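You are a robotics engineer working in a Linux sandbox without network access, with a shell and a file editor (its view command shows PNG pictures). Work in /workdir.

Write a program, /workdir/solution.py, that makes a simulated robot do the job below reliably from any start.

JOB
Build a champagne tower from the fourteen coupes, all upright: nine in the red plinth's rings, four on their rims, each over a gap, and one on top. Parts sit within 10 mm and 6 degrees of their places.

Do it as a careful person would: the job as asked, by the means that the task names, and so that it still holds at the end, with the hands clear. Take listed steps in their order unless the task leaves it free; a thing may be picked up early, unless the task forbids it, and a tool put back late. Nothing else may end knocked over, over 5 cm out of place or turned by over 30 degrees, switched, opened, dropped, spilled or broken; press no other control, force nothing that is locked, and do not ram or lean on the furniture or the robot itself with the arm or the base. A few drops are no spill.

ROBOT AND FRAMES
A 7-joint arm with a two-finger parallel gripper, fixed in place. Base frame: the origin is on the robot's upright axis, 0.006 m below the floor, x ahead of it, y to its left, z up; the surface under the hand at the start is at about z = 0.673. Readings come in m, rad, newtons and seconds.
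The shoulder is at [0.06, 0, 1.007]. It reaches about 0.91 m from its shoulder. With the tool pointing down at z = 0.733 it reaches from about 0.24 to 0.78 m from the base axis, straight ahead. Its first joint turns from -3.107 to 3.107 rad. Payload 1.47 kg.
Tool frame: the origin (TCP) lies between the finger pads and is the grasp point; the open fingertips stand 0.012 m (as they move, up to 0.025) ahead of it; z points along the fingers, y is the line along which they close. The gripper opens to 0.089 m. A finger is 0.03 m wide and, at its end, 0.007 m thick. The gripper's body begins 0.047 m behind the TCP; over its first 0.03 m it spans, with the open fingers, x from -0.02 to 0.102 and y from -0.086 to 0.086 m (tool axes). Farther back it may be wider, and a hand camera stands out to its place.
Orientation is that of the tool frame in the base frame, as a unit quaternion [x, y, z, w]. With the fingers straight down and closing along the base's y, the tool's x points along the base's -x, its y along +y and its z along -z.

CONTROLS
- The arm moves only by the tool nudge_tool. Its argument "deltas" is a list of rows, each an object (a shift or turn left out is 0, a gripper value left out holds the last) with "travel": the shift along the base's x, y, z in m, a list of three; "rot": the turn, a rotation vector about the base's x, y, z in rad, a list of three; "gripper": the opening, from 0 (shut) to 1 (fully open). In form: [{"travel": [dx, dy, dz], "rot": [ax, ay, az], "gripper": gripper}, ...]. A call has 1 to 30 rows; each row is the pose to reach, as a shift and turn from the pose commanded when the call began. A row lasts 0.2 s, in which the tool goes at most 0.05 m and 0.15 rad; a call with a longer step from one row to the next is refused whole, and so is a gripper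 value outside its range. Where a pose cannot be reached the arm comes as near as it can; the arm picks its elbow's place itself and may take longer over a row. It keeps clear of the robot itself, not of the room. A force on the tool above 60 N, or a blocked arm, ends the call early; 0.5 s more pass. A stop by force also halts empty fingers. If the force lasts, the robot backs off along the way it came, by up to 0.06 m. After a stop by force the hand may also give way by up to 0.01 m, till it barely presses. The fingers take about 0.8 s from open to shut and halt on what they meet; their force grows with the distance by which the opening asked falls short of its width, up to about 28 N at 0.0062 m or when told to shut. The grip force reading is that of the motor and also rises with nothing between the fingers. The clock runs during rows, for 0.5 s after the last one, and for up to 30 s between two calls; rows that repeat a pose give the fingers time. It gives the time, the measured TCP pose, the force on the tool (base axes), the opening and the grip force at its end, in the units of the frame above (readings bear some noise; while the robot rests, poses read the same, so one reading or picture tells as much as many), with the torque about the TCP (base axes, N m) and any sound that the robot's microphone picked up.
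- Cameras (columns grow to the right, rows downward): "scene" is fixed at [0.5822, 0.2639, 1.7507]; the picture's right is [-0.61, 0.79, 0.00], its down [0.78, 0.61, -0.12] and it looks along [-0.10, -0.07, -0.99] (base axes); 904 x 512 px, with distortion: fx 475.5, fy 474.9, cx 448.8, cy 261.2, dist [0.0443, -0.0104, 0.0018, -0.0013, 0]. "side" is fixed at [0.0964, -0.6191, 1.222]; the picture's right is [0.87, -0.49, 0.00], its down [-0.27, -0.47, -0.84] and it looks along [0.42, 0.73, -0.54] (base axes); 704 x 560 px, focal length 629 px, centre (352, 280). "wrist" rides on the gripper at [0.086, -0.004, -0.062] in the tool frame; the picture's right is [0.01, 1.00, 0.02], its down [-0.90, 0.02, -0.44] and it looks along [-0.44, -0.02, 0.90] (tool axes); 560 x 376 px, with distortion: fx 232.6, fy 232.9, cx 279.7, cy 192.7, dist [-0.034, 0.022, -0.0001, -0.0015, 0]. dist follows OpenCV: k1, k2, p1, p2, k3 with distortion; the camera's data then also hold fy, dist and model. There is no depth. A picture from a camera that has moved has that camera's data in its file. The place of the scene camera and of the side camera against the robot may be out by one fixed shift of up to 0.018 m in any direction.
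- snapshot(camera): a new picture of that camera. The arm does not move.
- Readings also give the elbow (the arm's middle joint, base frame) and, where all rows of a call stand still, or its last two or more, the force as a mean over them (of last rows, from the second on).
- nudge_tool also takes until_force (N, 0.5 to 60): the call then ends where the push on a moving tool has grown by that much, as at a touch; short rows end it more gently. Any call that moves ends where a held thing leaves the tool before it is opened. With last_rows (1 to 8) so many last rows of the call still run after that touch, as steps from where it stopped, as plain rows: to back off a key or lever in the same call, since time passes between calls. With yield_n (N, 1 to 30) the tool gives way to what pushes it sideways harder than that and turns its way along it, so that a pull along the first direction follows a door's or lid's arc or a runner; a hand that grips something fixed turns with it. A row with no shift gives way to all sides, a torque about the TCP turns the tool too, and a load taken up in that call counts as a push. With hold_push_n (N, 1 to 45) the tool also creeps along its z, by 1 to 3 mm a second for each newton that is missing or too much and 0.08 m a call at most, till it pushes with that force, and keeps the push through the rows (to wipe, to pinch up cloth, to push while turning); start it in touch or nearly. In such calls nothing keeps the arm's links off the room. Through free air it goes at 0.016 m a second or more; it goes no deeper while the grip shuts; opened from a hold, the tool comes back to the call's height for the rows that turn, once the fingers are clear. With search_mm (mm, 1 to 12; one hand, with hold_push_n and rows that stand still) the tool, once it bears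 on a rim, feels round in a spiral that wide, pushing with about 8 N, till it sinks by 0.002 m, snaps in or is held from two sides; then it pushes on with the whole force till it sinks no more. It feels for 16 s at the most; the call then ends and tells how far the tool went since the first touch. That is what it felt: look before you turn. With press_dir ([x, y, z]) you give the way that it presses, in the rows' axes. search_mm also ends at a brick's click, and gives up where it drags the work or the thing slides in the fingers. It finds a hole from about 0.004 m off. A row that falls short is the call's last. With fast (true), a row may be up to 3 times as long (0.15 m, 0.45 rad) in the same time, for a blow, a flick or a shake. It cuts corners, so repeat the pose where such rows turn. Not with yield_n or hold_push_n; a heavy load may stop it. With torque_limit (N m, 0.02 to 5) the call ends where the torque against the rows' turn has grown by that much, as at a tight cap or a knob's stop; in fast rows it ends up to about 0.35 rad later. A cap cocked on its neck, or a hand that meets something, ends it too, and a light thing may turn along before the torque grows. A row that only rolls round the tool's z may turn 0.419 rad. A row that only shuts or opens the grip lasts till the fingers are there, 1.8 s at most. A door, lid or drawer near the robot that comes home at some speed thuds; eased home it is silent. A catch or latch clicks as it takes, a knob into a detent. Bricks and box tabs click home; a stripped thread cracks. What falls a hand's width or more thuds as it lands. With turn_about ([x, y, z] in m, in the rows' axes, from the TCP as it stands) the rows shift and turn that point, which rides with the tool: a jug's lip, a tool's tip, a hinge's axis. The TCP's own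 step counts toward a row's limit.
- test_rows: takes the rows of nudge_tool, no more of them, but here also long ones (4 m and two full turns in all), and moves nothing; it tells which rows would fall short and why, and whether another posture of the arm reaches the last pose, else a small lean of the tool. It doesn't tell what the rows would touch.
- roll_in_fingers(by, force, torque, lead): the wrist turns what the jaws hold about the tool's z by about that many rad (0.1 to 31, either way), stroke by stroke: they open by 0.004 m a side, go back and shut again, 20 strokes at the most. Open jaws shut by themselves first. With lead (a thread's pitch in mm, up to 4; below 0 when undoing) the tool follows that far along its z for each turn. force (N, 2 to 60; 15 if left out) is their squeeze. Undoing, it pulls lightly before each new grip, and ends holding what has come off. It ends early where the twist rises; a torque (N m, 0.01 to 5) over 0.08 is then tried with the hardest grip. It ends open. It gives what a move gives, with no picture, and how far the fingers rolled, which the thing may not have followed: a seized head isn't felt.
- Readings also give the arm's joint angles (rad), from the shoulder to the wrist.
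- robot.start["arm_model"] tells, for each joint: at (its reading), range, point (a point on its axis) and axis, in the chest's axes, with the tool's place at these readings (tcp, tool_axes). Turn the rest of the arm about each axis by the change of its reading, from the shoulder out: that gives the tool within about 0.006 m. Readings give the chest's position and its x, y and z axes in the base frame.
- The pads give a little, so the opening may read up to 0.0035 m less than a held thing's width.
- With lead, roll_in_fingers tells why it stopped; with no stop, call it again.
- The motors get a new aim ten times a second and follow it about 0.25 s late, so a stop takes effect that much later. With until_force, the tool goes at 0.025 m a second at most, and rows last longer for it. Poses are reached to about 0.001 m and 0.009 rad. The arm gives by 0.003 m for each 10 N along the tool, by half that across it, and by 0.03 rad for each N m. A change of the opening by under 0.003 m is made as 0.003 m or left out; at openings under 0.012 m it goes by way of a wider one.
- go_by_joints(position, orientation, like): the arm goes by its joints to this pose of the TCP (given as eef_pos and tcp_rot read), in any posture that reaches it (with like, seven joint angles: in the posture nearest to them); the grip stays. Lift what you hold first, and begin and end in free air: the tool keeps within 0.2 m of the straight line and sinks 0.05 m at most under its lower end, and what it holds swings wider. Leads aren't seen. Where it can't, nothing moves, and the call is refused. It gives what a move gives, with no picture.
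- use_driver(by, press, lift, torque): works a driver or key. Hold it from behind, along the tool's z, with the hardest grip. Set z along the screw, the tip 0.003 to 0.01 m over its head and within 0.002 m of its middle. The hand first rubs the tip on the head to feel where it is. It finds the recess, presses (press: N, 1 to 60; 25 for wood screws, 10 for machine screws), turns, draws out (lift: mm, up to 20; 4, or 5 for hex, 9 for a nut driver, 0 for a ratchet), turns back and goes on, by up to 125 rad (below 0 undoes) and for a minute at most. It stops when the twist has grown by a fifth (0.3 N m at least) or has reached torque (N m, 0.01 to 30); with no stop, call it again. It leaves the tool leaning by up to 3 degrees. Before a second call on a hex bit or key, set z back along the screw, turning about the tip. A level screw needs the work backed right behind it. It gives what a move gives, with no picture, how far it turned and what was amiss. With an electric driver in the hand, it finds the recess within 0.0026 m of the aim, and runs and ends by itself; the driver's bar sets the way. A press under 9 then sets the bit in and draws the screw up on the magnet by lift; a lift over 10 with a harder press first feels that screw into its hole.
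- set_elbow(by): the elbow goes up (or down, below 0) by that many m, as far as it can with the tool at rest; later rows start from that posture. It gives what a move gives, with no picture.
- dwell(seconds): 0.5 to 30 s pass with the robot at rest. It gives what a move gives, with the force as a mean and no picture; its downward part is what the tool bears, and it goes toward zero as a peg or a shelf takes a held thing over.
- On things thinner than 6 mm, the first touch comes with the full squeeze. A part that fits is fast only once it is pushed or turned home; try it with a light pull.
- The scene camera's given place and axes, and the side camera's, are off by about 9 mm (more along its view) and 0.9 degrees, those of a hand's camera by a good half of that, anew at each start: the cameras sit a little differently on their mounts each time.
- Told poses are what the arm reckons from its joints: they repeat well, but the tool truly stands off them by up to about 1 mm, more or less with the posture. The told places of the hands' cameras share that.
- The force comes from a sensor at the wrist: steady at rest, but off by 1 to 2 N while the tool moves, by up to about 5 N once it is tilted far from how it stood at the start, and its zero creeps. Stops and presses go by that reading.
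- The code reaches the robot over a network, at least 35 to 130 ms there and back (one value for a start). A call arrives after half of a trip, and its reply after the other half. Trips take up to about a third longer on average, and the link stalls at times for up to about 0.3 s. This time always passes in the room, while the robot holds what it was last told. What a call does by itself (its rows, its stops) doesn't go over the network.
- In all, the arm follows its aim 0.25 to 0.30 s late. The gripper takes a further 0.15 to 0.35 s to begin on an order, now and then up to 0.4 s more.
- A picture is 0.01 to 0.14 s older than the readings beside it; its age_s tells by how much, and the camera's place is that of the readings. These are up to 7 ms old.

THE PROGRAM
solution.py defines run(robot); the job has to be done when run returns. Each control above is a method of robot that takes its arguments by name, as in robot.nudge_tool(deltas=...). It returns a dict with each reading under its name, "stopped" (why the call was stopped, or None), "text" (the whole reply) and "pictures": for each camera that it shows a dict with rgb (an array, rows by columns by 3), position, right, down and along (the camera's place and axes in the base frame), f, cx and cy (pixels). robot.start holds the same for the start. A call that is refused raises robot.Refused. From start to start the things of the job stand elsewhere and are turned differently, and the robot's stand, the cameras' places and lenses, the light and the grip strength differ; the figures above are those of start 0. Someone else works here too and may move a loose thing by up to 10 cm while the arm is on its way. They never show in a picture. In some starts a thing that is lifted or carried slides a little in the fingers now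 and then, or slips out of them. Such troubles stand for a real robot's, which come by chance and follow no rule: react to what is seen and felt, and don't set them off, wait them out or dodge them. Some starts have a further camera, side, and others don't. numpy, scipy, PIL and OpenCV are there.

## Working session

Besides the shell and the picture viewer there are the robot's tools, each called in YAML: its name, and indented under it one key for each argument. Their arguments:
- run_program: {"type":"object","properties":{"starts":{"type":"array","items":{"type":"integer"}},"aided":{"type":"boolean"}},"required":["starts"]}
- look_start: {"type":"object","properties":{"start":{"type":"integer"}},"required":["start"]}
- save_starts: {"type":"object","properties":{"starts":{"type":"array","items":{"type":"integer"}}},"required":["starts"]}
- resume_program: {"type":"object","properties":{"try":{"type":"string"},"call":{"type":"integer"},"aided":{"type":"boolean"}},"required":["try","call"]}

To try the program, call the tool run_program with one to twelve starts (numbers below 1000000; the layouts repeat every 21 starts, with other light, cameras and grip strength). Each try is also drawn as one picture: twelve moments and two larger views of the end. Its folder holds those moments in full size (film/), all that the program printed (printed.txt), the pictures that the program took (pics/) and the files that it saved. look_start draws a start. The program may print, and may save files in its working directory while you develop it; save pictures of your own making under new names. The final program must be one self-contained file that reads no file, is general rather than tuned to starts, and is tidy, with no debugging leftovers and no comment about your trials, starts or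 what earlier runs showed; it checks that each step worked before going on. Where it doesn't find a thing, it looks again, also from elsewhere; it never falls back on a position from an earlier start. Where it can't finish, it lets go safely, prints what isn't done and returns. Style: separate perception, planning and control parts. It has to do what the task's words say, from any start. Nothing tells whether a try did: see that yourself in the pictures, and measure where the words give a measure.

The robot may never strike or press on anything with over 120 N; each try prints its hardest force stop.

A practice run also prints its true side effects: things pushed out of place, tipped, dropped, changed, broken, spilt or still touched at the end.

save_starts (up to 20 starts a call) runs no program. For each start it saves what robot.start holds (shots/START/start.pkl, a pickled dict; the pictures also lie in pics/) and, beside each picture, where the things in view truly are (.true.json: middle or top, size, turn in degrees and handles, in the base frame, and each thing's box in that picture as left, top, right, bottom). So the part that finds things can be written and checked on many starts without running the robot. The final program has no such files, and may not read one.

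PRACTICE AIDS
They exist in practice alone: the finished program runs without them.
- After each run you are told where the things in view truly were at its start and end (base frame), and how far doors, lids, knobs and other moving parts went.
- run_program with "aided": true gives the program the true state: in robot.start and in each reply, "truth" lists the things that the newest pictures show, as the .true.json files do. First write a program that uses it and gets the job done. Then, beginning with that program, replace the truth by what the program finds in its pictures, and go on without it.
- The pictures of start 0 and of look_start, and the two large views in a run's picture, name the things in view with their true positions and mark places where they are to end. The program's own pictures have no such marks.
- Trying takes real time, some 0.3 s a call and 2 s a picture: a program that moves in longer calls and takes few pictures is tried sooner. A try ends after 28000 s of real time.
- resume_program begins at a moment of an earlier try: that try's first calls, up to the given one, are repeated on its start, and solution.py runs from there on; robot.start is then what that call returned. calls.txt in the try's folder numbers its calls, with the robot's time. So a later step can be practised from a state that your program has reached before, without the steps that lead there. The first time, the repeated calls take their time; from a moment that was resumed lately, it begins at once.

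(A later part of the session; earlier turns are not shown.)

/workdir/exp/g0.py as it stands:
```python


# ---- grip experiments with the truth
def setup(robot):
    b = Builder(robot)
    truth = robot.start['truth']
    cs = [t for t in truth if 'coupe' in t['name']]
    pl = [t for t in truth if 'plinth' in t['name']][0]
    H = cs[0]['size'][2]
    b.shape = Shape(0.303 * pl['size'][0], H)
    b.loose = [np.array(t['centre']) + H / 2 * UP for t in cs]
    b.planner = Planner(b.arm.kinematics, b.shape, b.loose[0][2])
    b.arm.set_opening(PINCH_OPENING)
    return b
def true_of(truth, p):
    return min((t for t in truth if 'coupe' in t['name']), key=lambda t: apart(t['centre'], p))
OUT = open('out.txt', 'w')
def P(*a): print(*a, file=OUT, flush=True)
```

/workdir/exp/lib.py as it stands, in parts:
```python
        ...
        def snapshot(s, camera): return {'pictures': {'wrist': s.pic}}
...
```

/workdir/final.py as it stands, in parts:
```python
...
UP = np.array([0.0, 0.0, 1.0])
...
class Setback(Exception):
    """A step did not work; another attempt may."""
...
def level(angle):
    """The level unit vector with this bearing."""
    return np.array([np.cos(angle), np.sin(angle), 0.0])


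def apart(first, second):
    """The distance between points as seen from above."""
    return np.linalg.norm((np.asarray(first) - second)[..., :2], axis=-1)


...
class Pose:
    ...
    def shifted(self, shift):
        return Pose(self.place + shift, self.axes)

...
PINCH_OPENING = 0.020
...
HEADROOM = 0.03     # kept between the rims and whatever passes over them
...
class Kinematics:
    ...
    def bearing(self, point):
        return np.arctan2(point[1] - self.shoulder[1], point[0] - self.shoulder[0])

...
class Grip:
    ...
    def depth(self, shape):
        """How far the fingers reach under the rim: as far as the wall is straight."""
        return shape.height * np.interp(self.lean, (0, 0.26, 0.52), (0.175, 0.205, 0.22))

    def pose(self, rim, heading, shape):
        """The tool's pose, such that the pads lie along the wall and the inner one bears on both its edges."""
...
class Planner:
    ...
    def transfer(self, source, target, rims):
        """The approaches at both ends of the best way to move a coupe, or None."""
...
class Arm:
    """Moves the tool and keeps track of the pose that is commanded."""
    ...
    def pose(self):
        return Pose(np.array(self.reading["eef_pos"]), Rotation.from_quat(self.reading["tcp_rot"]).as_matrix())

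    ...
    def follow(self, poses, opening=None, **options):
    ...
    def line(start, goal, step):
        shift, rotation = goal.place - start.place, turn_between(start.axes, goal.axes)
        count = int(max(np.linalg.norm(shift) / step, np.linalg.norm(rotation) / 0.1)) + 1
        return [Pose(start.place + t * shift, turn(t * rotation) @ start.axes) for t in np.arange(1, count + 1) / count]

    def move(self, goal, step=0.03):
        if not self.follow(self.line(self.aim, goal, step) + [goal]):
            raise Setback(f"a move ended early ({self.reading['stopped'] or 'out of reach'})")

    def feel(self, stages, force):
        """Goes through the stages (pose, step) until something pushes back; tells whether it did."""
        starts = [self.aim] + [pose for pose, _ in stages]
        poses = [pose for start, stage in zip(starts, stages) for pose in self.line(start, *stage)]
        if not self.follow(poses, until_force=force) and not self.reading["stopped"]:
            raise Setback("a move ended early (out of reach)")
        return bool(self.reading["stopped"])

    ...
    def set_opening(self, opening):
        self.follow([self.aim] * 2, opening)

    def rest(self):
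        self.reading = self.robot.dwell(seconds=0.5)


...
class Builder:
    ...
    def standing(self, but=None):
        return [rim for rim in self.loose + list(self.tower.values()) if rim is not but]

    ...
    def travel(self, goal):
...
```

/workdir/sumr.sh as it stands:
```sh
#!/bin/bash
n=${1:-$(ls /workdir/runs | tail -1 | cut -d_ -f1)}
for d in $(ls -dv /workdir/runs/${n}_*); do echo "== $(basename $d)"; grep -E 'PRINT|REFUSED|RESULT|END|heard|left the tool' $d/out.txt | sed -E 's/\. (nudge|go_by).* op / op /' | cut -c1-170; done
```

run_program:
  starts: [8,16,17,18,20,21,23,24,25,31,36,40]
  aided: true

```text
start 8: the program ran to its end; ended at 860 s after 604 calls; force stops 0; side effects: none; picture: runs/017_start8/film.png
truly, at the start (base frame, m): red plinth middle [0.454, 0.294, 0.8], turned 1.0 degrees; champagne coupe middle [0.273, 0.466, 0.839], turned 142.0 degrees; champagne coupe middle [0.259, 0.195, 0.839], turned 159.0 degrees; champagne coupe middle [0.385, 0.488, 0.839], turned 1.0 degrees; champagne coupe middle [0.444, 0.063, 0.839], turned -82.0 degrees; champagne coupe middle [0.678, 0.409, 0.839], turned 69.0 degrees; champagne coupe middle [0.575, 0.033, 0.839], turned 19.0 degrees; champagne coupe middle [0.314, 0.579, 0.839], turned -86.0 degrees; champagne coupe middle [0.341, 0.092, 0.839], turned -133.0 degrees; champagne coupe middle [0.423, 0.628, 0.839], turned -92.0 degrees; champagne coupe middle [0.325, -0.042, 0.839], turned 105.0 degrees; champagne coupe middle [0.586, 0.703, 0.839], turned 16.0 degrees; champagne coupe middle [0.451, -0.071, 0.839], turned 76.0 degrees; champagne coupe middle [0.532, 0.49, 0.839], turned 159.0 degrees; champagne coupe middle [0.553, -0.072, 0.839], turned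 66.0 degrees
truly, at the end (base frame, m): red plinth middle [0.454, 0.294, 0.8], turned 1.0 degrees; champagne coupe middle [0.369, 0.294, 0.854], turned 141.0 degrees; champagne coupe middle [0.367, 0.377, 0.854], turned 167.0 degrees; champagne coupe middle [0.453, 0.296, 0.854], turned 4.0 degrees; champagne coupe middle [0.371, 0.208, 0.854], turned -58.0 degrees; champagne coupe middle [0.539, 0.296, 0.854], turned 66.0 degrees; champagne coupe middle [0.497, 0.252, 0.946], turned 28.0 degrees; champagne coupe middle [0.456, 0.209, 0.854], turned -98.0 degrees; champagne coupe middle [0.496, 0.337, 0.946], turned -115.0 degrees; champagne coupe middle [0.452, 0.379, 0.854], turned -146.0 degrees; champagne coupe middle [0.411, 0.336, 0.946], turned 159.0 degrees; champagne coupe middle [0.537, 0.379, 0.854], turned -23.0 degrees; champagne coupe middle [0.454, 0.294, 1.038], turned 124.0 degrees; champagne coupe middle [0.539, 0.212, 0.854], turned 118.0 degrees; champagne coupe middle [0.412, 0.25, 0.946], turned 100.0 degrees
The tower stands.

start 16: the program ran to its end; ended at 999 s after 689 calls; force stops 0; side effects: none; picture: runs/017_start16/film.png
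truly, at the start (base frame, m): red plinth middle [0.491, 0.184, 0.799], turned -48.0 degrees; champagne coupe middle [0.361, 0.324, 0.836], turned -58.0 degrees; champagne coupe middle [0.537, -0.045, 0.836], turned 139.0 degrees; champagne coupe middle [0.363, 0.064, 0.836], turned 132.0 degrees; champagne coupe middle [0.638, 0.048, 0.836], turned 128.0 degrees; champagne coupe middle [0.552, 0.383, 0.836], turned -175.0 degrees; champagne coupe middle [0.764, 0.279, 0.836], turned 73.0 degrees; champagne coupe middle [0.202, 0.365, 0.836], turned 76.0 degrees; champagne coupe middle [0.787, -0.097, 0.836], turned -147.0 degrees; champagne coupe middle [0.292, 0.535, 0.836], turned -67.0 degrees; champagne coupe middle [0.631, -0.151, 0.836], turned -10.0 degrees; champagne coupe middle [0.567, 0.488, 0.836], turned -106.0 degrees; champagne coupe middle [0.713, -0.04, 0.836], turned 10.0 degrees; champagne coupe middle [0.161, 0.521, 0.836], turned -150.0 degrees; champagne coupe middle [0.714, -0.283, 0.836], turned -61.0 degrees
truly, at the end (base frame, m): red plinth middle [0.491, 0.184, 0.799], turned -48.0 degrees; champagne coupe middle [0.386, 0.19, 0.851], turned -72.0 degrees; champagne coupe middle [0.542, 0.18, 0.942], turned 168.0 degrees; champagne coupe middle [0.484, 0.078, 0.851], turned 128.0 degrees; champagne coupe middle [0.443, 0.237, 0.851], turned 178.0 degrees; champagne coupe middle [0.541, 0.126, 0.851], turned 147.0 degrees; champagne coupe middle [0.596, 0.177, 0.851], turned 67.0 degrees; champagne coupe middle [0.491, 0.184, 1.032], turned 30.0 degrees; champagne coupe middle [0.546, 0.233, 0.851], turned -109.0 degrees; champagne coupe middle [0.488, 0.13, 0.942], turned -119.0 degrees; champagne coupe middle [0.493, 0.235,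 0.942], turned 35.0 degrees; champagne coupe middle [0.497, 0.289, 0.851], turned 158.0 degrees; champagne coupe middle [0.434, 0.135, 0.851], turned -14.0 degrees; champagne coupe middle [0.437, 0.187, 0.942], turned 158.0 degrees; champagne coupe middle [0.491, 0.183, 0.851], turned -101.0 degrees
The tower stands.

start 17: the program ran to its end; ended at 981 s after 658 calls; force stops 0; side effects: none; picture: runs/017_start17/film.png
truly, at the start (base frame, m): red plinth middle [0.348, 0.322, 0.771], turned 46.0 degrees; champagne coupe middle [0.354, 0.634, 0.808], turned 50.0 degrees; champagne coupe middle [0.49, 0.117, 0.808], turned 154.0 degrees; champagne coupe middle [0.223, 0.457, 0.808], turned -40.0 degrees; champagne coupe middle [0.538, 0.504, 0.808], turned 101.0 degrees; champagne coupe middle [0.445, 0.555, 0.808], turned 151.0 degrees; champagne coupe middle [0.688, 0.17, 0.808], turned 126.0 degrees; champagne coupe middle [0.027, 0.484, 0.808], turned 166.0 degrees; champagne coupe middle [0.574, -0.031, 0.808], turned -33.0 degrees; champagne coupe middle [0.224, 0.722, 0.808], turned -126.0 degrees; champagne coupe middle [0.633, 0.063, 0.808], turned -29.0 degrees; champagne coupe middle [0.265, 0.573, 0.808], turned 4.0 degrees; champagne coupe middle [0.576, 0.224, 0.808], turned -58.0 degrees; champagne coupe middle [0.164, 0.632, 0.808], turned -25.0 degrees; champagne coupe middle [0.791, 0.014, 0.808], turned 2.0 degrees
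truly, at the end (base frame, m): red plinth middle [0.348, 0.322, 0.771], turned 46.0 degrees; champagne coupe middle [0.292, 0.377, 0.823], turned -45.0 degrees; champagne coupe middle [0.403, 0.323, 0.912], turned -178.0 degrees; champagne coupe middle [0.238, 0.321, 0.823], turned -49.0 degrees; champagne coupe middle [0.348, 0.431, 0.823], turned -159.0 degrees; champagne coupe middle [0.401, 0.378, 0.823], turned 135.0 degrees; champagne coupe middle [0.348, 0.377, 0.912], turned 124.0 degrees; champagne coupe middle [0.348, 0.323, 1.0], turned 121.0 degrees; champagne coupe middle [0.349, 0.268, 0.912], turned 13.0 degrees; champagne coupe middle [0.457, 0.322, 0.823], turned -164.0 degrees; champagne coupe middle [0.294, 0.322, 0.912], turned 19.0 degrees; champagne coupe middle [0.348, 0.322, 0.823], turned 41.0 degrees; champagne coupe middle [0.349, 0.213, 0.823], turned -43.0 degrees; champagne coupe middle [0.294, 0.268, 0.823], turned -27.0 degrees; champagne coupe middle [0.405, 0.266, 0.823], turned -47.0 degrees
The tower stands.

start 18: the program ran to its end; ended at 958 s after 647 calls; force stops 0; side effects: none; picture: runs/017_start18/film.png
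truly, at the start (base frame, m): red plinth middle [0.463, 0.01, 0.753], turned -84.0 degrees; champagne coupe middle [0.31, 0.322, 0.794], turned 178.0 degrees; champagne coupe middle [0.32, -0.211, 0.794], turned -76.0 degrees; champagne coupe middle [0.465, 0.244, 0.794], turned -81.0 degrees; champagne coupe middle [0.344, -0.516, 0.794], turned 130.0 degrees; champagne coupe middle [0.65, 0.4, 0.794], turned -50.0 degrees; champagne coupe middle [0.722, 0.003, 0.794], turned -19.0 degrees; champagne coupe middle [0.236, 0.057, 0.794], turned -90.0 degrees; champagne coupe middle [0.472, -0.217, 0.794], turned -83.0 degrees; champagne coupe middle [0.711, 0.189, 0.794], turned -92.0 degrees; champagne coupe middle [0.616, -0.262, 0.794], turned -97.0 degrees; champagne coupe middle [0.488, 0.375, 0.794], turned 172.0 degrees; champagne coupe middle [0.63, -0.363, 0.794], turned -73.0 degrees; champagne coupe middle [0.334, 0.549, 0.794], turned -180.0 degrees; champagne coupe middle [0.478, -0.492, 0.794], turned 174.0 degrees
truly, at the end (base frame, m): red plinth middle [0.463, 0.01, 0.753], turned -84.0 degrees; champagne coupe middle [0.462, 0.011, 1.008], turned 128.0 degrees; champagne coupe middle [0.513, -0.03, 0.909], turned -42.0 degrees; champagne coupe middle [0.362, 0.093, 0.81], turned -93.0 degrees; champagne coupe middle [0.412, 0.051, 0.909], turned -160.0 degrees; champagne coupe middle [0.553, 0.02, 0.81], turned 139.0 degrees; champagne coupe middle [0.563, -0.07, 0.81], turned -76.0 degrees; champagne coupe middle [0.473, -0.081, 0.81], turned -180.0 degrees; champagne coupe middle [0.381, -0.089, 0.81], turned -68.0 degrees; champagne coupe middle [0.544, 0.112, 0.81], turned -165.0 degrees; champagne coupe middle [0.462, 0.01, 0.81],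 turned -113.0 degrees; champagne coupe middle [0.371, 0.001, 0.81], turned 80.0 degrees; champagne coupe middle [0.453, 0.1, 0.81], turned 36.0 degrees; champagne coupe middle [0.422, -0.039, 0.909], turned 102.0 degrees; champagne coupe middle [0.503, 0.06, 0.909], turned -167.0 degrees
The tower stands.

start 20: the program ran to its end; ended at 1085 s after 714 calls; force stops 0; side effects: none; picture: runs/017_start20/film.png
truly, at the start (base frame, m): red plinth middle [0.451, 0.15, 0.678], turned 0.0 degrees; champagne coupe middle [0.361, 0.368, 0.716], turned -105.0 degrees; champagne coupe middle [0.333, -0.12, 0.716], turned -159.0 degrees; champagne coupe middle [0.669, 0.264, 0.716], turned 175.0 degrees; champagne coupe middle [0.442, -0.069, 0.716], turned -89.0 degrees; champagne coupe middle [0.485, 0.387, 0.716], turned -91.0 degrees; champagne coupe middle [0.639, -0.014, 0.716], turned 143.0 degrees; champagne coupe middle [0.486, 0.511, 0.716], turned 107.0 degrees; champagne coupe middle [0.325, -0.219, 0.716], turned 43.0 degrees; champagne coupe middle [0.341, 0.506, 0.716], turned -34.0 degrees; champagne coupe middle [0.58, -0.138, 0.716], turned -78.0 degrees; champagne coupe middle [0.689, 0.448, 0.716], turned -132.0 degrees; champagne coupe middle [0.697, 0.138, 0.716], turned -149.0 degrees; champagne coupe middle [0.347, 0.674, 0.716], turned 1.0 degrees; champagne coupe middle [0.458, -0.259, 0.716], turned 145.0 degrees
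truly, at the end (base frame, m): red plinth middle [0.451, 0.15, 0.678], turned 0.0 degrees; champagne coupe middle [0.372, 0.15, 0.731], turned -130.0 degrees; champagne coupe middle [0.412, 0.112, 0.821], turned -75.0 degrees; champagne coupe middle [0.534, 0.151, 0.731], turned -141.0 degrees; champagne coupe middle [0.374, 0.071, 0.731], turned -67.0 degrees; champagne coupe middle [0.452, 0.151, 0.731], turned -113.0 degrees; champagne coupe middle [0.455, 0.07, 0.731], turned 153.0 degrees; champagne coupe middle [0.37, 0.232, 0.731], turned 45.0 degrees; champagne coupe middle [0.451, 0.151, 0.912], turned 104.0 degrees; champagne coupe middle [0.493, 0.111, 0.821], turned -82.0 degrees; champagne coupe middle [0.492, 0.192, 0.821], turned -44.0 degrees; champagne coupe middle [0.53, 0.232, 0.731], turned -140.0 degrees; champagne coupe middle [0.533, 0.071, 0.731], turned -114.0 degrees; champagne coupe middle [0.451, 0.232, 0.731], turned -124.0 degrees; champagne coupe middle [0.411, 0.191, 0.821], turned -159.0 degrees
Looking again: a coupe is not where it was.
The tower stands.

start 21: the program ran to its end; ended at 1082 s after 722 calls; force stops 0; side effects: none; picture: runs/017_start21/film.png
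truly, at the start (base frame, m): red plinth middle [0.541, 0.144, 0.681], turned -68.0 degrees; champagne coupe middle [0.367, 0.434, 0.721], turned 71.0 degrees; champagne coupe middle [0.333, -0.001, 0.721], turned 6.0 degrees; champagne coupe middle [0.663, 0.522, 0.721], turned 85.0 degrees; champagne coupe middle [0.348, -0.276, 0.721], turned 10.0 degrees; champagne coupe middle [0.562, 0.392, 0.721], turned 117.0 degrees; champagne coupe middle [0.554, -0.035, 0.721], turned -92.0 degrees; champagne coupe middle [0.411, 0.567, 0.721], turned -172.0 degrees; champagne coupe middle [0.343, -0.139, 0.721], turned -160.0 degrees; champagne coupe middle [0.351, 0.294, 0.721], turned 108.0 degrees; champagne coupe middle [0.442, -0.121, 0.721], turned 21.0 degrees; champagne coupe middle [0.696, 0.356, 0.721], turned 76.0 degrees; champagne coupe middle [0.765, -0.005, 0.721], turned 167.0 degrees; champagne coupe middle [0.537, 0.538, 0.721], turned 163.0 degrees; champagne coupe middle [0.468, -0.291, 0.721], turned -67.0 degrees
truly, at the end (base frame, m): red plinth middle [0.541, 0.144, 0.681], turned -68.0 degrees; champagne coupe middle [0.562, 0.194, 0.831], turned 40.0 degrees; champagne coupe middle [0.5, 0.047, 0.736], turned 41.0 degrees; champagne coupe middle [0.638, 0.105, 0.736], turned 56.0 degrees; champagne coupe middle [0.492, 0.164, 0.831], turned 74.0 degrees; champagne coupe middle [0.542, 0.145, 0.736], turned 66.0 degrees; champagne coupe middle [0.512, 0.211, 0.736], turned -12.0 degrees; champagne coupe middle [0.446, 0.185, 0.736], turned 107.0 degrees; champagne coupe middle [0.54, 0.144, 0.926], turned -116.0 degrees; champagne coupe middle [0.473, 0.115, 0.736], turned 78.0 degrees; champagne coupe middle [0.589, 0.124, 0.831],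 turned 55.0 degrees; champagne coupe middle [0.582, 0.241, 0.736], turned 17.0 degrees; champagne coupe middle [0.609, 0.173, 0.736], turned 96.0 degrees; champagne coupe middle [0.569, 0.076, 0.736], turned 34.0 degrees; champagne coupe middle [0.52, 0.096, 0.831], turned -17.0 degrees
Looking again: a coupe is not where it was.
The tower stands.

start 23: the program ran to its end; ended at 989 s after 692 calls; force stops 0; side effects: none; picture: runs/017_start23/film.png
truly, at the start (base frame, m): red plinth middle [0.529, 0.39, 0.62], turned 114.0 degrees; champagne coupe middle [0.103, 0.337, 0.656], turned -119.0 degrees; champagne coupe middle [0.369, 0.098, 0.656], turned -122.0 degrees; champagne coupe middle [0.204, 0.385, 0.656], turned 34.0 degrees; champagne coupe middle [0.478, 0.147, 0.656], turned -33.0 degrees; champagne coupe middle [0.318, 0.452, 0.656], turned -16.0 degrees; champagne coupe middle [0.478, 0.003, 0.656], turned 95.0 degrees; champagne coupe middle [0.218, 0.244, 0.656], turned 173.0 degrees; champagne coupe middle [0.569, -0.093, 0.656], turned -176.0 degrees; champagne coupe middle [0.405, 0.61, 0.656], turned -47.0 degrees; champagne coupe middle [0.554, 0.096, 0.656], turned -51.0 degrees; champagne coupe middle [0.122, 0.637, 0.656], turned -34.0 degrees; champagne coupe middle [0.636, 0.147, 0.656], turned 71.0 degrees; champagne coupe middle [0.135, 0.5, 0.656], turned -127.0 degrees; champagne coupe middle [0.411, 0.242, 0.656], turned 151.0 degrees
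truly, at the end (base frame, m): red plinth middle [0.529, 0.39, 0.62], turned 114.0 degrees; champagne coupe middle [0.511, 0.344, 0.758], turned -165.0 degrees; champagne coupe middle [0.529, 0.391, 0.846], turned -97.0 degrees; champagne coupe middle [0.577, 0.372, 0.758], turned -30.0 degrees; champagne coupe middle [0.529, 0.391, 0.671], turned -6.0 degrees; champagne coupe middle [0.624, 0.354, 0.671], turned -96.0 degrees; champagne coupe middle [0.546, 0.437, 0.758], turned -172.0 degrees; champagne coupe middle [0.482, 0.408, 0.758], turned 161.0 degrees; champagne coupe middle [0.464, 0.361, 0.671], turned -124.0 degrees; champagne coupe middle [0.564, 0.483, 0.671], turned -55.0 degrees; champagne coupe middle [0.433, 0.426, 0.671], turned -13.0 degrees; champagne coupe middle [0.558, 0.326, 0.671], turned -58.0 degrees; champagne coupe middle [0.498, 0.455, 0.671], turned 132.0 degrees; champagne coupe middle [0.493, 0.296, 0.671], turned -172.0 degrees; champagne coupe middle [0.591, 0.421, 0.671], turned -139.0 degrees
The tower stands.

start 24: the program ran to its end; ended at 959 s after 642 calls; force stops 0; side effects: none; picture: runs/017_start24/film.png
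truly, at the start (base frame, m): red plinth middle [0.659, 0.19, 0.699], turned 79.0 degrees; champagne coupe middle [0.396, 0.72, 0.74], turned 22.0 degrees; champagne coupe middle [0.441, 0.131, 0.74], turned -107.0 degrees; champagne coupe middle [0.722, 0.46, 0.74], turned -40.0 degrees; champagne coupe middle [0.428, -0.163, 0.74], turned 99.0 degrees; champagne coupe middle [0.593, 0.649, 0.74], turned -157.0 degrees; champagne coupe middle [0.606, -0.245, 0.74], turned -116.0 degrees; champagne coupe middle [0.4, 0.295, 0.74], turned -39.0 degrees; champagne coupe middle [0.403, -0.061, 0.74], turned -70.0 degrees; champagne coupe middle [0.471, 0.572, 0.74], turned 79.0 degrees; champagne coupe middle [0.524, -0.042, 0.74], turned -99.0 degrees; champagne coupe middle [0.565, 0.441, 0.74], turned -86.0 degrees; champagne coupe middle [0.645, -0.067, 0.74], turned -7.0 degrees; champagne coupe middle [0.356, 0.549, 0.74], turned -70.0 degrees; champagne coupe middle [0.473, -0.32, 0.74], turned 22.0 degrees
truly, at the end (base frame, m): red plinth middle [0.659, 0.19, 0.699], turned 79.0 degrees; champagne coupe middle [0.676, 0.28, 0.756], turned -19.0 degrees; champagne coupe middle [0.588, 0.298, 0.756], turned -96.0 degrees; champagne coupe middle [0.766, 0.262, 0.756], turned -55.0 degrees; champagne coupe middle [0.606, 0.155, 0.854], turned 138.0 degrees; champagne coupe middle [0.75, 0.174, 0.756], turned 165.0 degrees; champagne coupe middle [0.694, 0.138, 0.854], turned -8.0 degrees; champagne coupe middle [0.554, 0.119, 0.756], turned -67.0 degrees; champagne coupe middle [0.658, 0.191, 0.951], turned -3.0 degrees; champagne coupe middle [0.729, 0.086, 0.756], turned 4.0 degrees; champagne coupe middle [0.572, 0.208, 0.756], turned -71.0 degrees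; champagne coupe middle [0.659, 0.191, 0.756], turned -80.0 degrees; champagne coupe middle [0.642, 0.101, 0.756], turned 8.0 degrees; champagne coupe middle [0.711, 0.226, 0.854], turned -63.0 degrees; champagne coupe middle [0.623, 0.244, 0.854], turned 104.0 degrees
The tower stands.

start 25: the program ran to its end; ended at 1001 s after 697 calls; force stops 0; side effects: none; picture: runs/017_start25/film.png
truly, at the start (base frame, m): red plinth middle [0.473, 0.257, 0.784], turned -79.0 degrees; champagne coupe middle [0.241, 0.379, 0.829], turned -170.0 degrees; champagne coupe middle [0.497, -0.219, 0.829], turned -39.0 degrees; champagne coupe middle [0.364, 0.462, 0.829], turned -51.0 degrees; champagne coupe middle [0.44, 0.063, 0.829], turned -122.0 degrees; champagne coupe middle [0.673, 0.414, 0.829], turned -129.0 degrees; champagne coupe middle [0.677, 0.203, 0.829], turned 139.0 degrees; champagne coupe middle [0.298, 0.6, 0.829], turned -19.0 degrees; champagne coupe middle [0.325, 0.044, 0.829], turned -165.0 degrees; champagne coupe middle [0.429, 0.602, 0.829], turned 166.0 degrees; champagne coupe middle [0.582, 0.086, 0.829], turned 73.0 degrees; champagne coupe middle [0.639, 0.533, 0.829], turned 17.0 degrees; champagne coupe middle [0.68, 0.043, 0.829], turned 84.0 degrees; champagne coupe middle [0.488, 0.713, 0.829], turned 146.0 degrees; champagne coupe middle [0.334, -0.119, 0.829], turned -165.0 degrees
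truly, at the end (base frame, m): red plinth middle [0.473, 0.257, 0.784], turned -79.0 degrees; champagne coupe middle [0.519, 0.227, 0.955], turned 160.0 degrees; champagne coupe middle [0.444, 0.211, 0.955], turned 17.0 degrees; champagne coupe middle [0.383, 0.317, 0.847], turned -62.0 degrees; champagne coupe middle [0.399, 0.241, 0.847], turned -95.0 degrees; champagne coupe middle [0.563, 0.197, 0.847], turned -143.0 degrees; champagne coupe middle [0.474, 0.256, 0.847], turned -147.0 degrees; champagne coupe middle [0.428, 0.287, 0.955], turned -118.0 degrees; champagne coupe middle [0.503, 0.301, 0.955], turned -141.0 degrees; champagne coupe middle [0.458, 0.331, 0.847], turned 60.0 degrees; champagne coupe middle [0.489, 0.182, 0.847], turned 87.0 degrees; champagne coupe middle [0.548, 0.271, 0.847], turned 32.0 degrees; champagne coupe middle [0.415, 0.166, 0.847], turned 134.0 degrees; champagne coupe middle [0.532, 0.347, 0.847], turned 114.0 degrees; champagne coupe middle [0.473, 0.257, 1.064], turned -109.0 degrees
The tower stands.

start 31: the program ran to its end; ended at 1067 s after 748 calls; force stops 0; side effects: none; picture: runs/017_start31/film.png
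truly, at the start (base frame, m): red plinth middle [0.535, 0.001, 0.742], turned -170.0 degrees; champagne coupe middle [0.34, 0.093, 0.781], turned 27.0 degrees; champagne coupe middle [0.41, -0.204, 0.781], turned 168.0 degrees; champagne coupe middle [0.649, 0.339, 0.781], turned 148.0 degrees; champagne coupe middle [0.335, -0.119, 0.781], turned -103.0 degrees; champagne coupe middle [0.383, 0.476, 0.781], turned -55.0 degrees; champagne coupe middle [0.562, -0.193, 0.781], turned -94.0 degrees; champagne coupe middle [0.238, 0.33, 0.781], turned 78.0 degrees; champagne coupe middle [0.381, -0.364, 0.781], turned -45.0 degrees; champagne coupe middle [0.287, 0.204, 0.781], turned -113.0 degrees; champagne coupe middle [0.472, -0.336, 0.781], turned 58.0 degrees; champagne coupe middle [0.548, 0.248, 0.781], turned 110.0 degrees; champagne coupe middle [0.639, -0.316, 0.781], turned -52.0 degrees; champagne coupe middle [0.24, 0.429, 0.781], turned 2.0 degrees; champagne coupe middle [0.601, -0.427, 0.781], turned 31.0 degrees
truly, at the end (base frame, m): red plinth middle [0.535, 0.001, 0.742], turned -170.0 degrees; champagne coupe middle [0.524, 0.072, 0.797], turned 15.0 degrees; champagne coupe middle [0.478, -0.083, 0.797], turned -172.0 degrees; champagne coupe middle [0.617, -0.057, 0.797], turned 31.0 degrees; champagne coupe middle [0.467, -0.011, 0.797], turned -80.0 degrees; champagne coupe middle [0.453, 0.059, 0.797], turned -102.0 degrees; champagne coupe middle [0.605, 0.013, 0.797], turned -62.0 degrees; champagne coupe middle [0.494, 0.031, 0.89], turned 19.0 degrees; champagne coupe middle [0.563, 0.042, 0.89], turned 5.0 degrees; champagne coupe middle [0.535, 0.001, 0.984], turned -145.0 degrees; champagne coupe middle [0.575, -0.029, 0.89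], turned 93.0 degrees; champagne coupe middle [0.548, -0.068, 0.797], turned 74.0 degrees; champagne coupe middle [0.535, 0.001, 0.797], turned -76.0 degrees; champagne coupe middle [0.507, -0.041, 0.89], turned -67.0 degrees; champagne coupe middle [0.593, 0.083, 0.797], turned -13.0 degrees
Looking again: the fingers did not close on the bowl's wall.
The tower stands.

start 36: the program ran to its end; ended at 976 s after 703 calls; force stops 0; side effects: none; picture: runs/017_start36/film.png
truly, at the start (base frame, m): red plinth middle [0.571, 0.158, 0.647], turned -82.0 degrees; champagne coupe middle [0.388, 0.328, 0.685], turned 99.0 degrees; champagne coupe middle [0.423, -0.034, 0.685], turned 16.0 degrees; champagne coupe middle [0.493, 0.329, 0.685], turned 6.0 degrees; champagne coupe middle [0.565, -0.048, 0.685], turned -85.0 degrees; champagne coupe middle [0.657, 0.366, 0.685], turned -175.0 degrees; champagne coupe middle [0.743, -0.014, 0.685], turned 107.0 degrees; champagne coupe middle [0.401, 0.534, 0.685], turned 64.0 degrees; champagne coupe middle [0.448, -0.156, 0.685], turned 128.0 degrees; champagne coupe middle [0.46, 0.414, 0.685], turned -3.0 degrees; champagne coupe middle [0.554, -0.167, 0.685], turned -75.0 degrees; champagne coupe middle [0.657, 0.515, 0.685], turned -11.0 degrees; champagne coupe middle [0.672, -0.214, 0.685], turned -83.0 degrees; champagne coupe middle [0.531, 0.621, 0.685], turned -8.0 degrees; champagne coupe middle [0.538, -0.298, 0.685], turned -164.0 degrees
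truly, at the end (base frame, m): red plinth middle [0.571, 0.158, 0.647], turned -82.0 degrees; champagne coupe middle [0.493, 0.145, 0.7], turned 44.0 degrees; champagne coupe middle [0.506, 0.065, 0.7], turned 29.0 degrees; champagne coupe middle [0.573, 0.157, 0.7], turned -64.0 degrees; champagne coupe middle [0.585, 0.077, 0.7], turned -71.0 degrees; champagne coupe middle [0.663, 0.091, 0.7], turned 152.0 degrees; champagne coupe middle [0.561, 0.237, 0.7], turned -166.0 degrees; champagne coupe middle [0.619, 0.123, 0.791], turned 50.0 degrees; champagne coupe middle [0.572, 0.158, 0.882], turned 169.0 degrees; champagne coupe middle [0.479, 0.227, 0.7], turned -20.0 degrees; champagne coupe middle [0.539, 0.111, 0.791], turned -43.0 degrees; champagne coupe middle [0.64, 0.25, 0.7], turned -49.0 degrees; champagne coupe middle [0.606, 0.204, 0.791], turned -48.0 degrees; champagne coupe middle [0.653, 0.169, 0.7], turned -37.0 degrees; champagne coupe middle [0.526, 0.193, 0.791], turned -108.0 degrees
Looking again: a coupe is not where it was.
The tower stands.

start 40: the program ran to its end; ended at 962 s after 629 calls; force stops 0; side effects: none; picture: runs/017_start40/film.png
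truly, at the start (base frame, m): red plinth middle [0.431, 0.109, 0.856], turned -47.0 degrees; champagne coupe middle [0.093, 0.234, 0.902], turned -39.0 degrees; champagne coupe middle [0.528, -0.144, 0.902], turned -154.0 degrees; champagne coupe middle [0.521, 0.408, 0.902], turned 139.0 degrees; champagne coupe middle [0.884, -0.064, 0.902], turned -81.0 degrees; champagne coupe middle [0.186, 0.174, 0.902], turned 46.0 degrees; champagne coupe middle [0.685, 0.0, 0.902], turned 129.0 degrees; champagne coupe middle [0.258, 0.316, 0.902], turned -153.0 degrees; champagne coupe middle [0.58, -0.275, 0.902], turned -141.0 degrees; champagne coupe middle [0.192, 0.526, 0.902], turned -53.0 degrees; champagne coupe middle [0.694, -0.188, 0.902], turned 130.0 degrees; champagne coupe middle [0.351, 0.46, 0.902], turned -169.0 degrees; champagne coupe middle [0.681, 0.216, 0.902], turned -170.0 degrees; champagne coupe middle [0.024, 0.409, 0.902], turned 140.0 degrees; champagne coupe middle [0.779, -0.265, 0.902], turned 94.0 degrees
truly, at the end (base frame, m): red plinth middle [0.431, 0.109, 0.856], turned -47.0 degrees; champagne coupe middle [0.434, 0.176, 1.031], turned -93.0 degrees; champagne coupe middle [0.362, 0.045, 0.92], turned -118.0 degrees; champagne coupe middle [0.432, 0.109, 0.92], turned 34.0 degrees; champagne coupe middle [0.563, 0.103, 0.92], turned -73.0 degrees; champagne coupe middle [0.367, 0.178, 0.92], turned 65.0 degrees; champagne coupe middle [0.495, 0.038, 0.92], turned -138.0 degrees; champagne coupe middle [0.429, 0.042, 1.031], turned 157.0 degrees; champagne coupe middle [0.497, 0.105, 1.031], turned -140.0 degrees; champagne coupe middle [0.365, 0.111, 1.031], turned -108.0 degrees; champagne coupe middle [0.426, -0.024,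 0.92], turned -179.0 degrees; champagne coupe middle [0.299, 0.114, 0.92], turned 161.0 degrees; champagne coupe middle [0.436, 0.241, 0.92], turned -174.0 degrees; champagne coupe middle [0.432, 0.108, 1.141], turned 61.0 degrees; champagne coupe middle [0.5, 0.172, 0.92], turned 136.0 degrees
The tower stands.
```

```bash
cd /workdir; cp -r src src_v3; ./sumr.sh 017 | grep -vE 'END|tower stands' | cut -c1-130; python3 exp/slides.py 017;  for d in runs/017_*; do echo -n "$(basename $d):$(grep -c CHOOSE $d/out.txt)/$(grep -c 'TOUCH [TF]' $d/out.txt) "; done
```

```text
== 017_start8
 603  857.1 RESULT 14 H 0.0930/0.0920 off [3, 3, 3, 2, 2, 2, 1, 2, 2, 2, 2, 2, 2, 0] tilt 0
== 017_start16
 688  995.2 RESULT 14 H 0.0910/0.0900 off [3, 3, 2, 4, 1, 2, 3, 1, 2, 3, 3, 2, 1, 1] tilt 0
== 017_start17
 657  976.9 RESULT 14 H 0.0885/0.0890 off [2, 2, 2, 1, 0, 1, 1, 4, 2, 1, 1, 0, 1, 1] tilt 0
== 017_start18
 646  954.0 RESULT 14 H 0.0995/0.0990 off [2, 3, 4, 2, 1, 1, 2, 1, 4, 1, 2, 1, 1, 2] tilt 0
== 017_start20
 511  787.4 PRINT Looking again: a coupe is not where it was.
 713 1081.1 RESULT 14 H 0.0910/0.0910 off [2, 0, 3, 4, 1, 3, 3, 4, 3, 2, 2, 3, 3, 1] tilt 0
== 017_start21
 105  157.6 PRINT Looking again: a coupe is not where it was.
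 721 1079.1 RESULT 14 H 0.0950/0.0950 off [3, 2, 1, 1, 1, 2, 3, 2, 3, 1, 2, 1, 3, 1] tilt 0
== 017_start23
 691  985.1 RESULT 14 H 0.0875/0.0870 off [1, 1, 3, 1, 1, 3, 2, 3, 1, 1, 1, 2, 1, 2] tilt 0
== 017_start24
 641  956.2 RESULT 14 H 0.0985/0.0970 off [2, 1, 5, 2, 1, 3, 1, 5, 4, 2, 3, 1, 2, 2] tilt 0
== 017_start25
 696  998.0 RESULT 14 H 0.1095/0.1090 off [4, 2, 2, 2, 2, 1, 2, 2, 2, 3, 2, 3, 2, 2] tilt 0
== 017_start31
 647  932.6 PRINT Looking again: the fingers did not close on the bowl's wall.
 747 1063.5 RESULT 14 H 0.0940/0.0940 off [3, 1, 2, 1, 0, 3, 2, 1, 2, 2, 2, 2, 1, 1] tilt 0
== 017_start36
 422  595.0 PRINT Looking again: a coupe is not where it was.
 702  972.9 RESULT 14 H 0.0915/0.0910 off [4, 2, 3, 4, 2, 1, 2, 3, 3, 3, 1, 3, 2, 1] tilt 0
== 017_start40
 628  959.0 RESULT 14 H 0.1105/0.1100 off [2, 2, 1, 4, 1, 2, 2, 1, 1, 2, 1, 2, 2, 2] tilt 0
017_start16 err z -1.1..1.6 xy<1.6 sup>0.50 
017_start17 err z 0.1..2.7 xy<1.6 sup>0.45 
017_start18 err z -0.9..0.7 xy<1.1 sup>0.49 221(l0,#2):[-1,1,1]
017_start20 err z -0.6..2.3 xy<2.3 sup>0.44 
017_start21 err z -1.5..2.2 xy<2.3 sup>0.46 326(l0,#2):[-1,-1,9] 577(l0,#2):[0,-1,2]
017_start23 err z 0.2..3.1 xy<3.0 sup>0.50 104(l0,#2):[1,0,4] 145(l0,#2):[-1,0,6]
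017_start24 err z -1.8..0.8 xy<1.7 sup>0.39 265(l0,#2):[0,0,2] 339(l0,#2):[0,0,4]
017_start25 err z -2.2..1.0 xy<1.7 sup>0.50 
017_start31 err z -1.2..1.9 xy<4.4 sup>0.47 66(l0,#2):[0,-2,0] 230(l0,#2):[0,-2,0]
017_start36 err z -0.8..2.4 xy<2.2 sup>0.47 
017_start40 err z -1.2..1.1 xy<1.7 sup>0.48 441(l0,#2):[1,0,7] 509(l0,#3):[-1,1,5] 594(l0,#2):[1,-1,4]
017_start8 err z -2.0..1.0 xy<1.8 sup>0.45 324(l0,#3):[0,1,5]
017_start16:14/14 017_start17:14/14 017_start18:14/14 017_start20:15/14 017_start21:15/14 017_start23:14/14 017_start24:14/14 017_start25:14/14 017_start31:15/14 017_start36:15/14 017_start40:14/15 017_start8:14/14 
```

```bash
cd /workdir && cat > exp/g5.py <<'EOF'
def run(robot):
    b = setup(robot); arm = b.arm; rng = np.random.default_rng(1); H = b.shape.height
    slides = 0
    for k in range(70):
        truth = robot.snapshot(camera='scene')['truth']
        cs = [t for t in truth if 'coupe' in t['name']]
        b.loose = [np.array(t['centre']) + H / 2 * UP for t in cs if t['tilt'] < 5]
        rim = b.loose[rng.integers(len(b.loose))]
        ap = b.planner.transfer(rim, rim, b.standing(but=rim))
        if not ap: continue
        ap = ap[0]; pose = ap.grip.pose(rim, ap.heading, b.shape); depth = ap.grip.depth(b.shape); stage = 'approach'
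        try:
            arm.set_opening(PINCH_OPENING); b.travel(pose.shifted((depth + HEADROOM) * UP))
            if arm.feel([(pose, 0.005)], 3.0): raise Setback('met')
            arm.set_opening(0.0)
            if not arm.pinching: raise Setback('nopinch')
            stage = 'lift1'; arm.move(pose.shifted(0.015 * UP), 0.005)
            top = pose.shifted((H + 0.03) * UP)
            stage = 'lift2'; arm.move(top, 0.02)
            inward = -0.12 * level(arm.kinematics.bearing(rim)) * (1 if apart(rim, arm.kinematics.shoulder) > 0.5 else -1)
            stage = 'carry'; arm.move(top.shifted(inward)); arm.move(top)
            stage = 'down'; arm.feel([(pose.shifted(0.015 * UP), 0.005), (pose.shifted(-0.002 * UP), 0.002)], 2.5)
            if not arm.pinching: raise Setback('gone')
        except Setback as e:
            z = arm.pose.place - pose.place; arm.rest(); arm.rest()
            now = [t for t in robot.snapshot(camera='scene')['truth'] if 'coupe' in t['name']]
            P(k, stage, 'lean %.0f' % np.degrees(ap.grip.lean), str(e)[:70], np.round(z, 3), [(np.round(np.array(t['centre']) - rim + H / 2 * UP, 3).tolist(), t['tilt']) for t in now if min(np.linalg.norm(np.array(t['centre']) - c['centre']) for c in cs) > 0.004])
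        arm.set_opening(0.014); arm.follow(Arm.line(arm.aim, arm.aim.shifted(0.05 * UP), 0.01))
    P('done')
EOF
cat final.py exp/g0.py exp/g5.py > solution.py
```

```text
(no output)
```

run_program:
  starts: [3,19,6,7,21]
  aided: true

```text
start 3: the program ran to its end; ended at 1895 s after 978 calls; force stops 0; side effects: none; picture: runs/018_start3/film.png
truly, at the start (base frame, m): red plinth middle [0.659, 0.19, 0.699], turned 79.0 degrees; champagne coupe middle [0.396, 0.72, 0.74], turned 22.0 degrees; champagne coupe middle [0.441, 0.131, 0.74], turned -107.0 degrees; champagne coupe middle [0.722, 0.46, 0.74], turned -40.0 degrees; champagne coupe middle [0.428, -0.163, 0.74], turned 99.0 degrees; champagne coupe middle [0.593, 0.649, 0.74], turned -157.0 degrees; champagne coupe middle [0.606, -0.245, 0.74], turned -116.0 degrees; champagne coupe middle [0.4, 0.295, 0.74], turned -39.0 degrees; champagne coupe middle [0.403, -0.061, 0.74], turned -70.0 degrees; champagne coupe middle [0.471, 0.572, 0.74], turned 79.0 degrees; champagne coupe middle [0.524, -0.042, 0.74], turned -99.0 degrees; champagne coupe middle [0.565, 0.441, 0.74], turned -86.0 degrees; champagne coupe middle [0.645, -0.067, 0.74], turned -7.0 degrees; champagne coupe middle [0.356, 0.549, 0.74], turned -70.0 degrees; champagne coupe middle [0.473, -0.32, 0.74], turned 22.0 degrees
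truly, at the end (base frame, m): red plinth middle [0.659, 0.19, 0.699], turned 79.0 degrees; champagne coupe middle [0.395, 0.727, 0.74], turned 28.0 degrees; champagne coupe middle [0.436, 0.145, 0.74], turned -110.0 degrees; champagne coupe middle [0.721, 0.464, 0.74], turned -40.0 degrees; champagne coupe middle [0.431, -0.16, 0.74], turned 99.0 degrees; champagne coupe middle [0.599, 0.645, 0.74], turned -156.0 degrees; champagne coupe middle [0.615, -0.235, 0.74], turned -113.0 degrees; champagne coupe middle [0.387, 0.311, 0.74], turned -37.0 degrees; champagne coupe middle [0.406, -0.051, 0.74], turned -75.0 degrees; champagne coupe middle [0.47, 0.57, 0.74], turned 79.0 degrees; champagne coupe middle [0.525, -0.04, 0.74], turned -99.0 degrees; champagne coupe middle [0.552, 0.44, 0.74], turned -91.0 degrees; champagne coupe middle [0.648, -0.056, 0.74], turned -6.0 degrees; champagne coupe middle [0.348, 0.551, 0.74], turned -72.0 degrees; champagne coupe middle [0.484, -0.314, 0.74], turned 23.0 degrees

start 19: the program ran to its end; ended at 2052 s after 988 calls; force stops 0; side effects: none; picture: runs/018_start19/film.png
truly, at the start (base frame, m): red plinth middle [0.431, 0.109, 0.856], turned -47.0 degrees; champagne coupe middle [0.093, 0.234, 0.902], turned -39.0 degrees; champagne coupe middle [0.528, -0.144, 0.902], turned -154.0 degrees; champagne coupe middle [0.521, 0.408, 0.902], turned 139.0 degrees; champagne coupe middle [0.884, -0.064, 0.902], turned -81.0 degrees; champagne coupe middle [0.186, 0.174, 0.902], turned 46.0 degrees; champagne coupe middle [0.685, 0.0, 0.902], turned 129.0 degrees; champagne coupe middle [0.258, 0.316, 0.902], turned -153.0 degrees; champagne coupe middle [0.58, -0.275, 0.902], turned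 -141.0 degrees; champagne coupe middle [0.192, 0.526, 0.902], turned -53.0 degrees; champagne coupe middle [0.694, -0.188, 0.902], turned 130.0 degrees; champagne coupe middle [0.351, 0.46, 0.902], turned -169.0 degrees; champagne coupe middle [0.681, 0.216, 0.902], turned -170.0 degrees; champagne coupe middle [0.024, 0.409, 0.902], turned 140.0 degrees; champagne coupe middle [0.779, -0.265, 0.902], turned 94.0 degrees
truly, at the end (base frame, m): red plinth middle [0.431, 0.109, 0.856], turned -47.0 degrees; champagne coupe middle [0.09, 0.239, 0.902], turned -35.0 degrees; champagne coupe middle [0.526, -0.137, 0.902], turned -154.0 degrees; champagne coupe middle [0.515, 0.407, 0.902], turned 139.0 degrees; champagne coupe middle [0.896, -0.068, 0.902], turned -87.0 degrees; champagne coupe middle [0.196, 0.174, 0.902], turned 41.0 degrees; champagne coupe middle [0.675, -0.002, 0.902], turned 130.0 degrees; champagne coupe middle [0.251, 0.321, 0.902], turned -146.0 degrees; champagne coupe middle [0.58, -0.27, 0.902], turned -140.0 degrees; champagne coupe middle [0.189, 0.527, 0.902], turned -53.0 degrees; champagne coupe middle [0.694, -0.187, 0.902], turned 130.0 degrees; champagne coupe middle [0.341, 0.467, 0.902], turned -173.0 degrees; champagne coupe middle [0.681, 0.222, 0.902], turned -165.0 degrees; champagne coupe middle [0.02, 0.407, 0.902], turned 135.0 degrees; champagne coupe middle [0.778, -0.276, 0.902], turned 83.0 degrees

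start 6: the program ran to its end; ended at 1898 s after 926 calls; force stops 0; side effects: none; picture: runs/018_start6/film.png
truly, at the start (base frame, m): red plinth middle [0.507, 0.171, 0.71], turned -87.0 degrees; champagne coupe middle [0.287, 0.072, 0.75], turned 67.0 degrees; champagne coupe middle [0.351, -0.053, 0.75], turned 61.0 degrees; champagne coupe middle [0.438, 0.4, 0.75], turned -147.0 degrees; champagne coupe middle [0.464, -0.104, 0.75], turned -93.0 degrees; champagne coupe middle [0.696, 0.327, 0.75], turned -12.0 degrees; champagne coupe middle [0.704, 0.062, 0.75], turned -149.0 degrees; champagne coupe middle [0.333, 0.349, 0.75], turned -30.0 degrees; champagne coupe middle [0.35, -0.178, 0.75], turned 66.0 degrees; champagne coupe middle [0.424, 0.527, 0.75], turned -100.0 degrees; champagne coupe middle [0.515, -0.304, 0.75], turned -164.0 degrees; champagne coupe middle [0.641, 0.429, 0.75], turned -122.0 degrees; champagne coupe middle [0.61, -0.125, 0.75], turned 125.0 degrees; champagne coupe middle [0.378, 0.681, 0.75], turned 16.0 degrees; champagne coupe middle [0.39, -0.315, 0.75], turned -175.0 degrees
truly, at the end (base frame, m): red plinth middle [0.507, 0.171, 0.71], turned -87.0 degrees; champagne coupe middle [0.294, 0.081, 0.75], turned 64.0 degrees; champagne coupe middle [0.351, -0.033, 0.75], turned 54.0 degrees; champagne coupe middle [0.434, 0.405, 0.75], turned -149.0 degrees; champagne coupe middle [0.468, -0.084, 0.75], turned -90.0 degrees; champagne coupe middle [0.68, 0.318, 0.75], turned -11.0 degrees; champagne coupe middle [0.695, 0.073, 0.75], turned -144.0 degrees; champagne coupe middle [0.323, 0.356, 0.75], turned -33.0 degrees; champagne coupe middle [0.354, -0.167, 0.75], turned 58.0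 degrees; champagne coupe middle [0.418, 0.527, 0.75], turned -102.0 degrees; champagne coupe middle [0.516, -0.302, 0.75], turned -163.0 degrees; champagne coupe middle [0.631, 0.42, 0.75], turned -122.0 degrees; champagne coupe middle [0.613, -0.115, 0.75], turned 127.0 degrees; champagne coupe middle [0.376, 0.687, 0.75], turned 17.0 degrees; champagne coupe middle [0.402, -0.3, 0.75], turned -172.0 degrees

start 7: the program ran to its end; ended at 1920 s after 979 calls; force stops 0; side effects: none; picture: runs/018_start7/film.png
truly, at the start (base frame, m): red plinth middle [0.474, 0.386, 0.824], turned -143.0 degrees; champagne coupe middle [0.137, 0.403, 0.867], turned -179.0 degrees; champagne coupe middle [0.415, 0.017, 0.867], turned -134.0 degrees; champagne coupe middle [0.354, 0.195, 0.867], turned -89.0 degrees; champagne coupe middle [0.244, 0.283, 0.867], turned -117.0 degrees; champagne coupe middle [0.215, 0.471, 0.867], turned -178.0 degrees; champagne coupe middle [0.715, 0.195, 0.867], turned 167.0 degrees; champagne coupe middle [0.097, 0.566, 0.867], turned 130.0 degrees; champagne coupe middle [0.543, -0.19, 0.867], turned -43.0 degrees; champagne coupe middle [0.142, 0.744, 0.867], turned -158.0 degrees; champagne coupe middle [0.571, 0.108, 0.867], turned 56.0 degrees; champagne coupe middle [0.195, 0.661, 0.867], turned -41.0 degrees; champagne coupe middle [0.719, 0.009, 0.867], turned 111.0 degrees; champagne coupe middle [0.018, 0.653, 0.867], turned 44.0 degrees; champagne coupe middle [0.656, -0.144, 0.867], turned -70.0 degrees
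truly, at the end (base frame, m): red plinth middle [0.474, 0.386, 0.824], turned -143.0 degrees; champagne coupe middle [0.128, 0.405, 0.867], turned -178.0 degrees; champagne coupe middle [0.417, 0.023, 0.867], turned -138.0 degrees; champagne coupe middle [0.352, 0.199, 0.867], turned -89.0 degrees; champagne coupe middle [0.237, 0.29, 0.867], turned -121.0 degrees; champagne coupe middle [0.212, 0.476, 0.867], turned -173.0 degrees; champagne coupe middle [0.709, 0.197, 0.867], turned 173.0 degrees; champagne coupe middle [0.092, 0.567, 0.867], turned 128.0 degrees; champagne coupe middle [0.549, -0.181, 0.867], turned -46.0 degrees; champagne coupe middle [0.14, 0.744, 0.867], turned -158.0 degrees; champagne coupe middle [0.571, 0.109, 0.867], turned 56.0 degrees; champagne coupe middle [0.19, 0.659, 0.867], turned -41.0 degrees; champagne coupe middle [0.721, 0.012, 0.867], turned 114.0 degrees; champagne coupe middle [0.019, 0.649, 0.867], turned 43.0 degrees; champagne coupe middle [0.655, -0.141, 0.867], turned -73.0 degrees

start 21: the program ran to its end; ended at 1932 s after 947 calls; force stops 0; side effects: none; picture: runs/018_start21/film.png
truly, at the start (base frame, m): red plinth middle [0.541, 0.144, 0.681], turned -68.0 degrees; champagne coupe middle [0.367, 0.434, 0.721], turned 71.0 degrees; champagne coupe middle [0.333, -0.001, 0.721], turned 6.0 degrees; champagne coupe middle [0.663, 0.522, 0.721], turned 85.0 degrees; champagne coupe middle [0.348, -0.276, 0.721], turned 10.0 degrees; champagne coupe middle [0.562, 0.392, 0.721], turned 117.0 degrees; champagne coupe middle [0.554, -0.035, 0.721], turned -92.0 degrees; champagne coupe middle [0.411, 0.567, 0.721], turned -172.0 degrees; champagne coupe middle [0.343, -0.139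, 0.721], turned -160.0 degrees; champagne coupe middle [0.351, 0.294, 0.721], turned 108.0 degrees; champagne coupe middle [0.442, -0.121, 0.721], turned 21.0 degrees; champagne coupe middle [0.696, 0.356, 0.721], turned 76.0 degrees; champagne coupe middle [0.765, -0.005, 0.721], turned 167.0 degrees; champagne coupe middle [0.537, 0.538, 0.721], turned 163.0 degrees; champagne coupe middle [0.468, -0.291, 0.721], turned -67.0 degrees
truly, at the end (base frame, m): red plinth middle [0.541, 0.144, 0.681], turned -68.0 degrees; champagne coupe middle [0.511, 0.55, 0.704], turned 9.0 degrees; champagne coupe middle [0.572, 0.256, 0.721], turned -27.0 degrees; champagne coupe middle [0.63, 0.451, 0.721], turned 79.0 degrees; champagne coupe middle [0.355, -0.267, 0.721], turned 8.0 degrees; champagne coupe middle [0.555, 0.395, 0.721], turned 118.0 degrees; champagne coupe middle [0.558, -0.026, 0.721], turned -87.0 degrees; champagne coupe middle [0.397, 0.564, 0.721], turned -175.0 degrees; champagne coupe middle [0.351, -0.13, 0.721], turned -154.0 degrees; champagne coupe middle [0.344, 0.3, 0.721], turned 98.0 degrees; champagne coupe middle [0.441, -0.117, 0.721], turned 15.0 degrees; champagne coupe middle [0.691, 0.352, 0.721], turned 74.0 degrees; champagne coupe middle [0.751, -0.006, 0.721], turned 165.0 degrees; champagne coupe middle [0.547, 0.538, 0.721], turned 137.0 degrees; champagne coupe middle [0.474, -0.285, 0.721], turned -67.0 degrees
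```

```bash
cd /workdir; for d in runs/018_*; do echo == $d; cut -c1-260 $d/out.txt; done
```

```text
== runs/018_start19
done
== runs/018_start21
5 approach lean 40 nopinch [ 0.001  0.    -0.   ] [([-0.125, 0.026, -0.017], 86), ([-0.032, -0.069, 0.0], 0), ([-0.259, 0.05, 0.0], 0), ([-0.112, 0.022, 0.0], 0)]
done
== runs/018_start3
done
== runs/018_start6
done
== runs/018_start7
done
```

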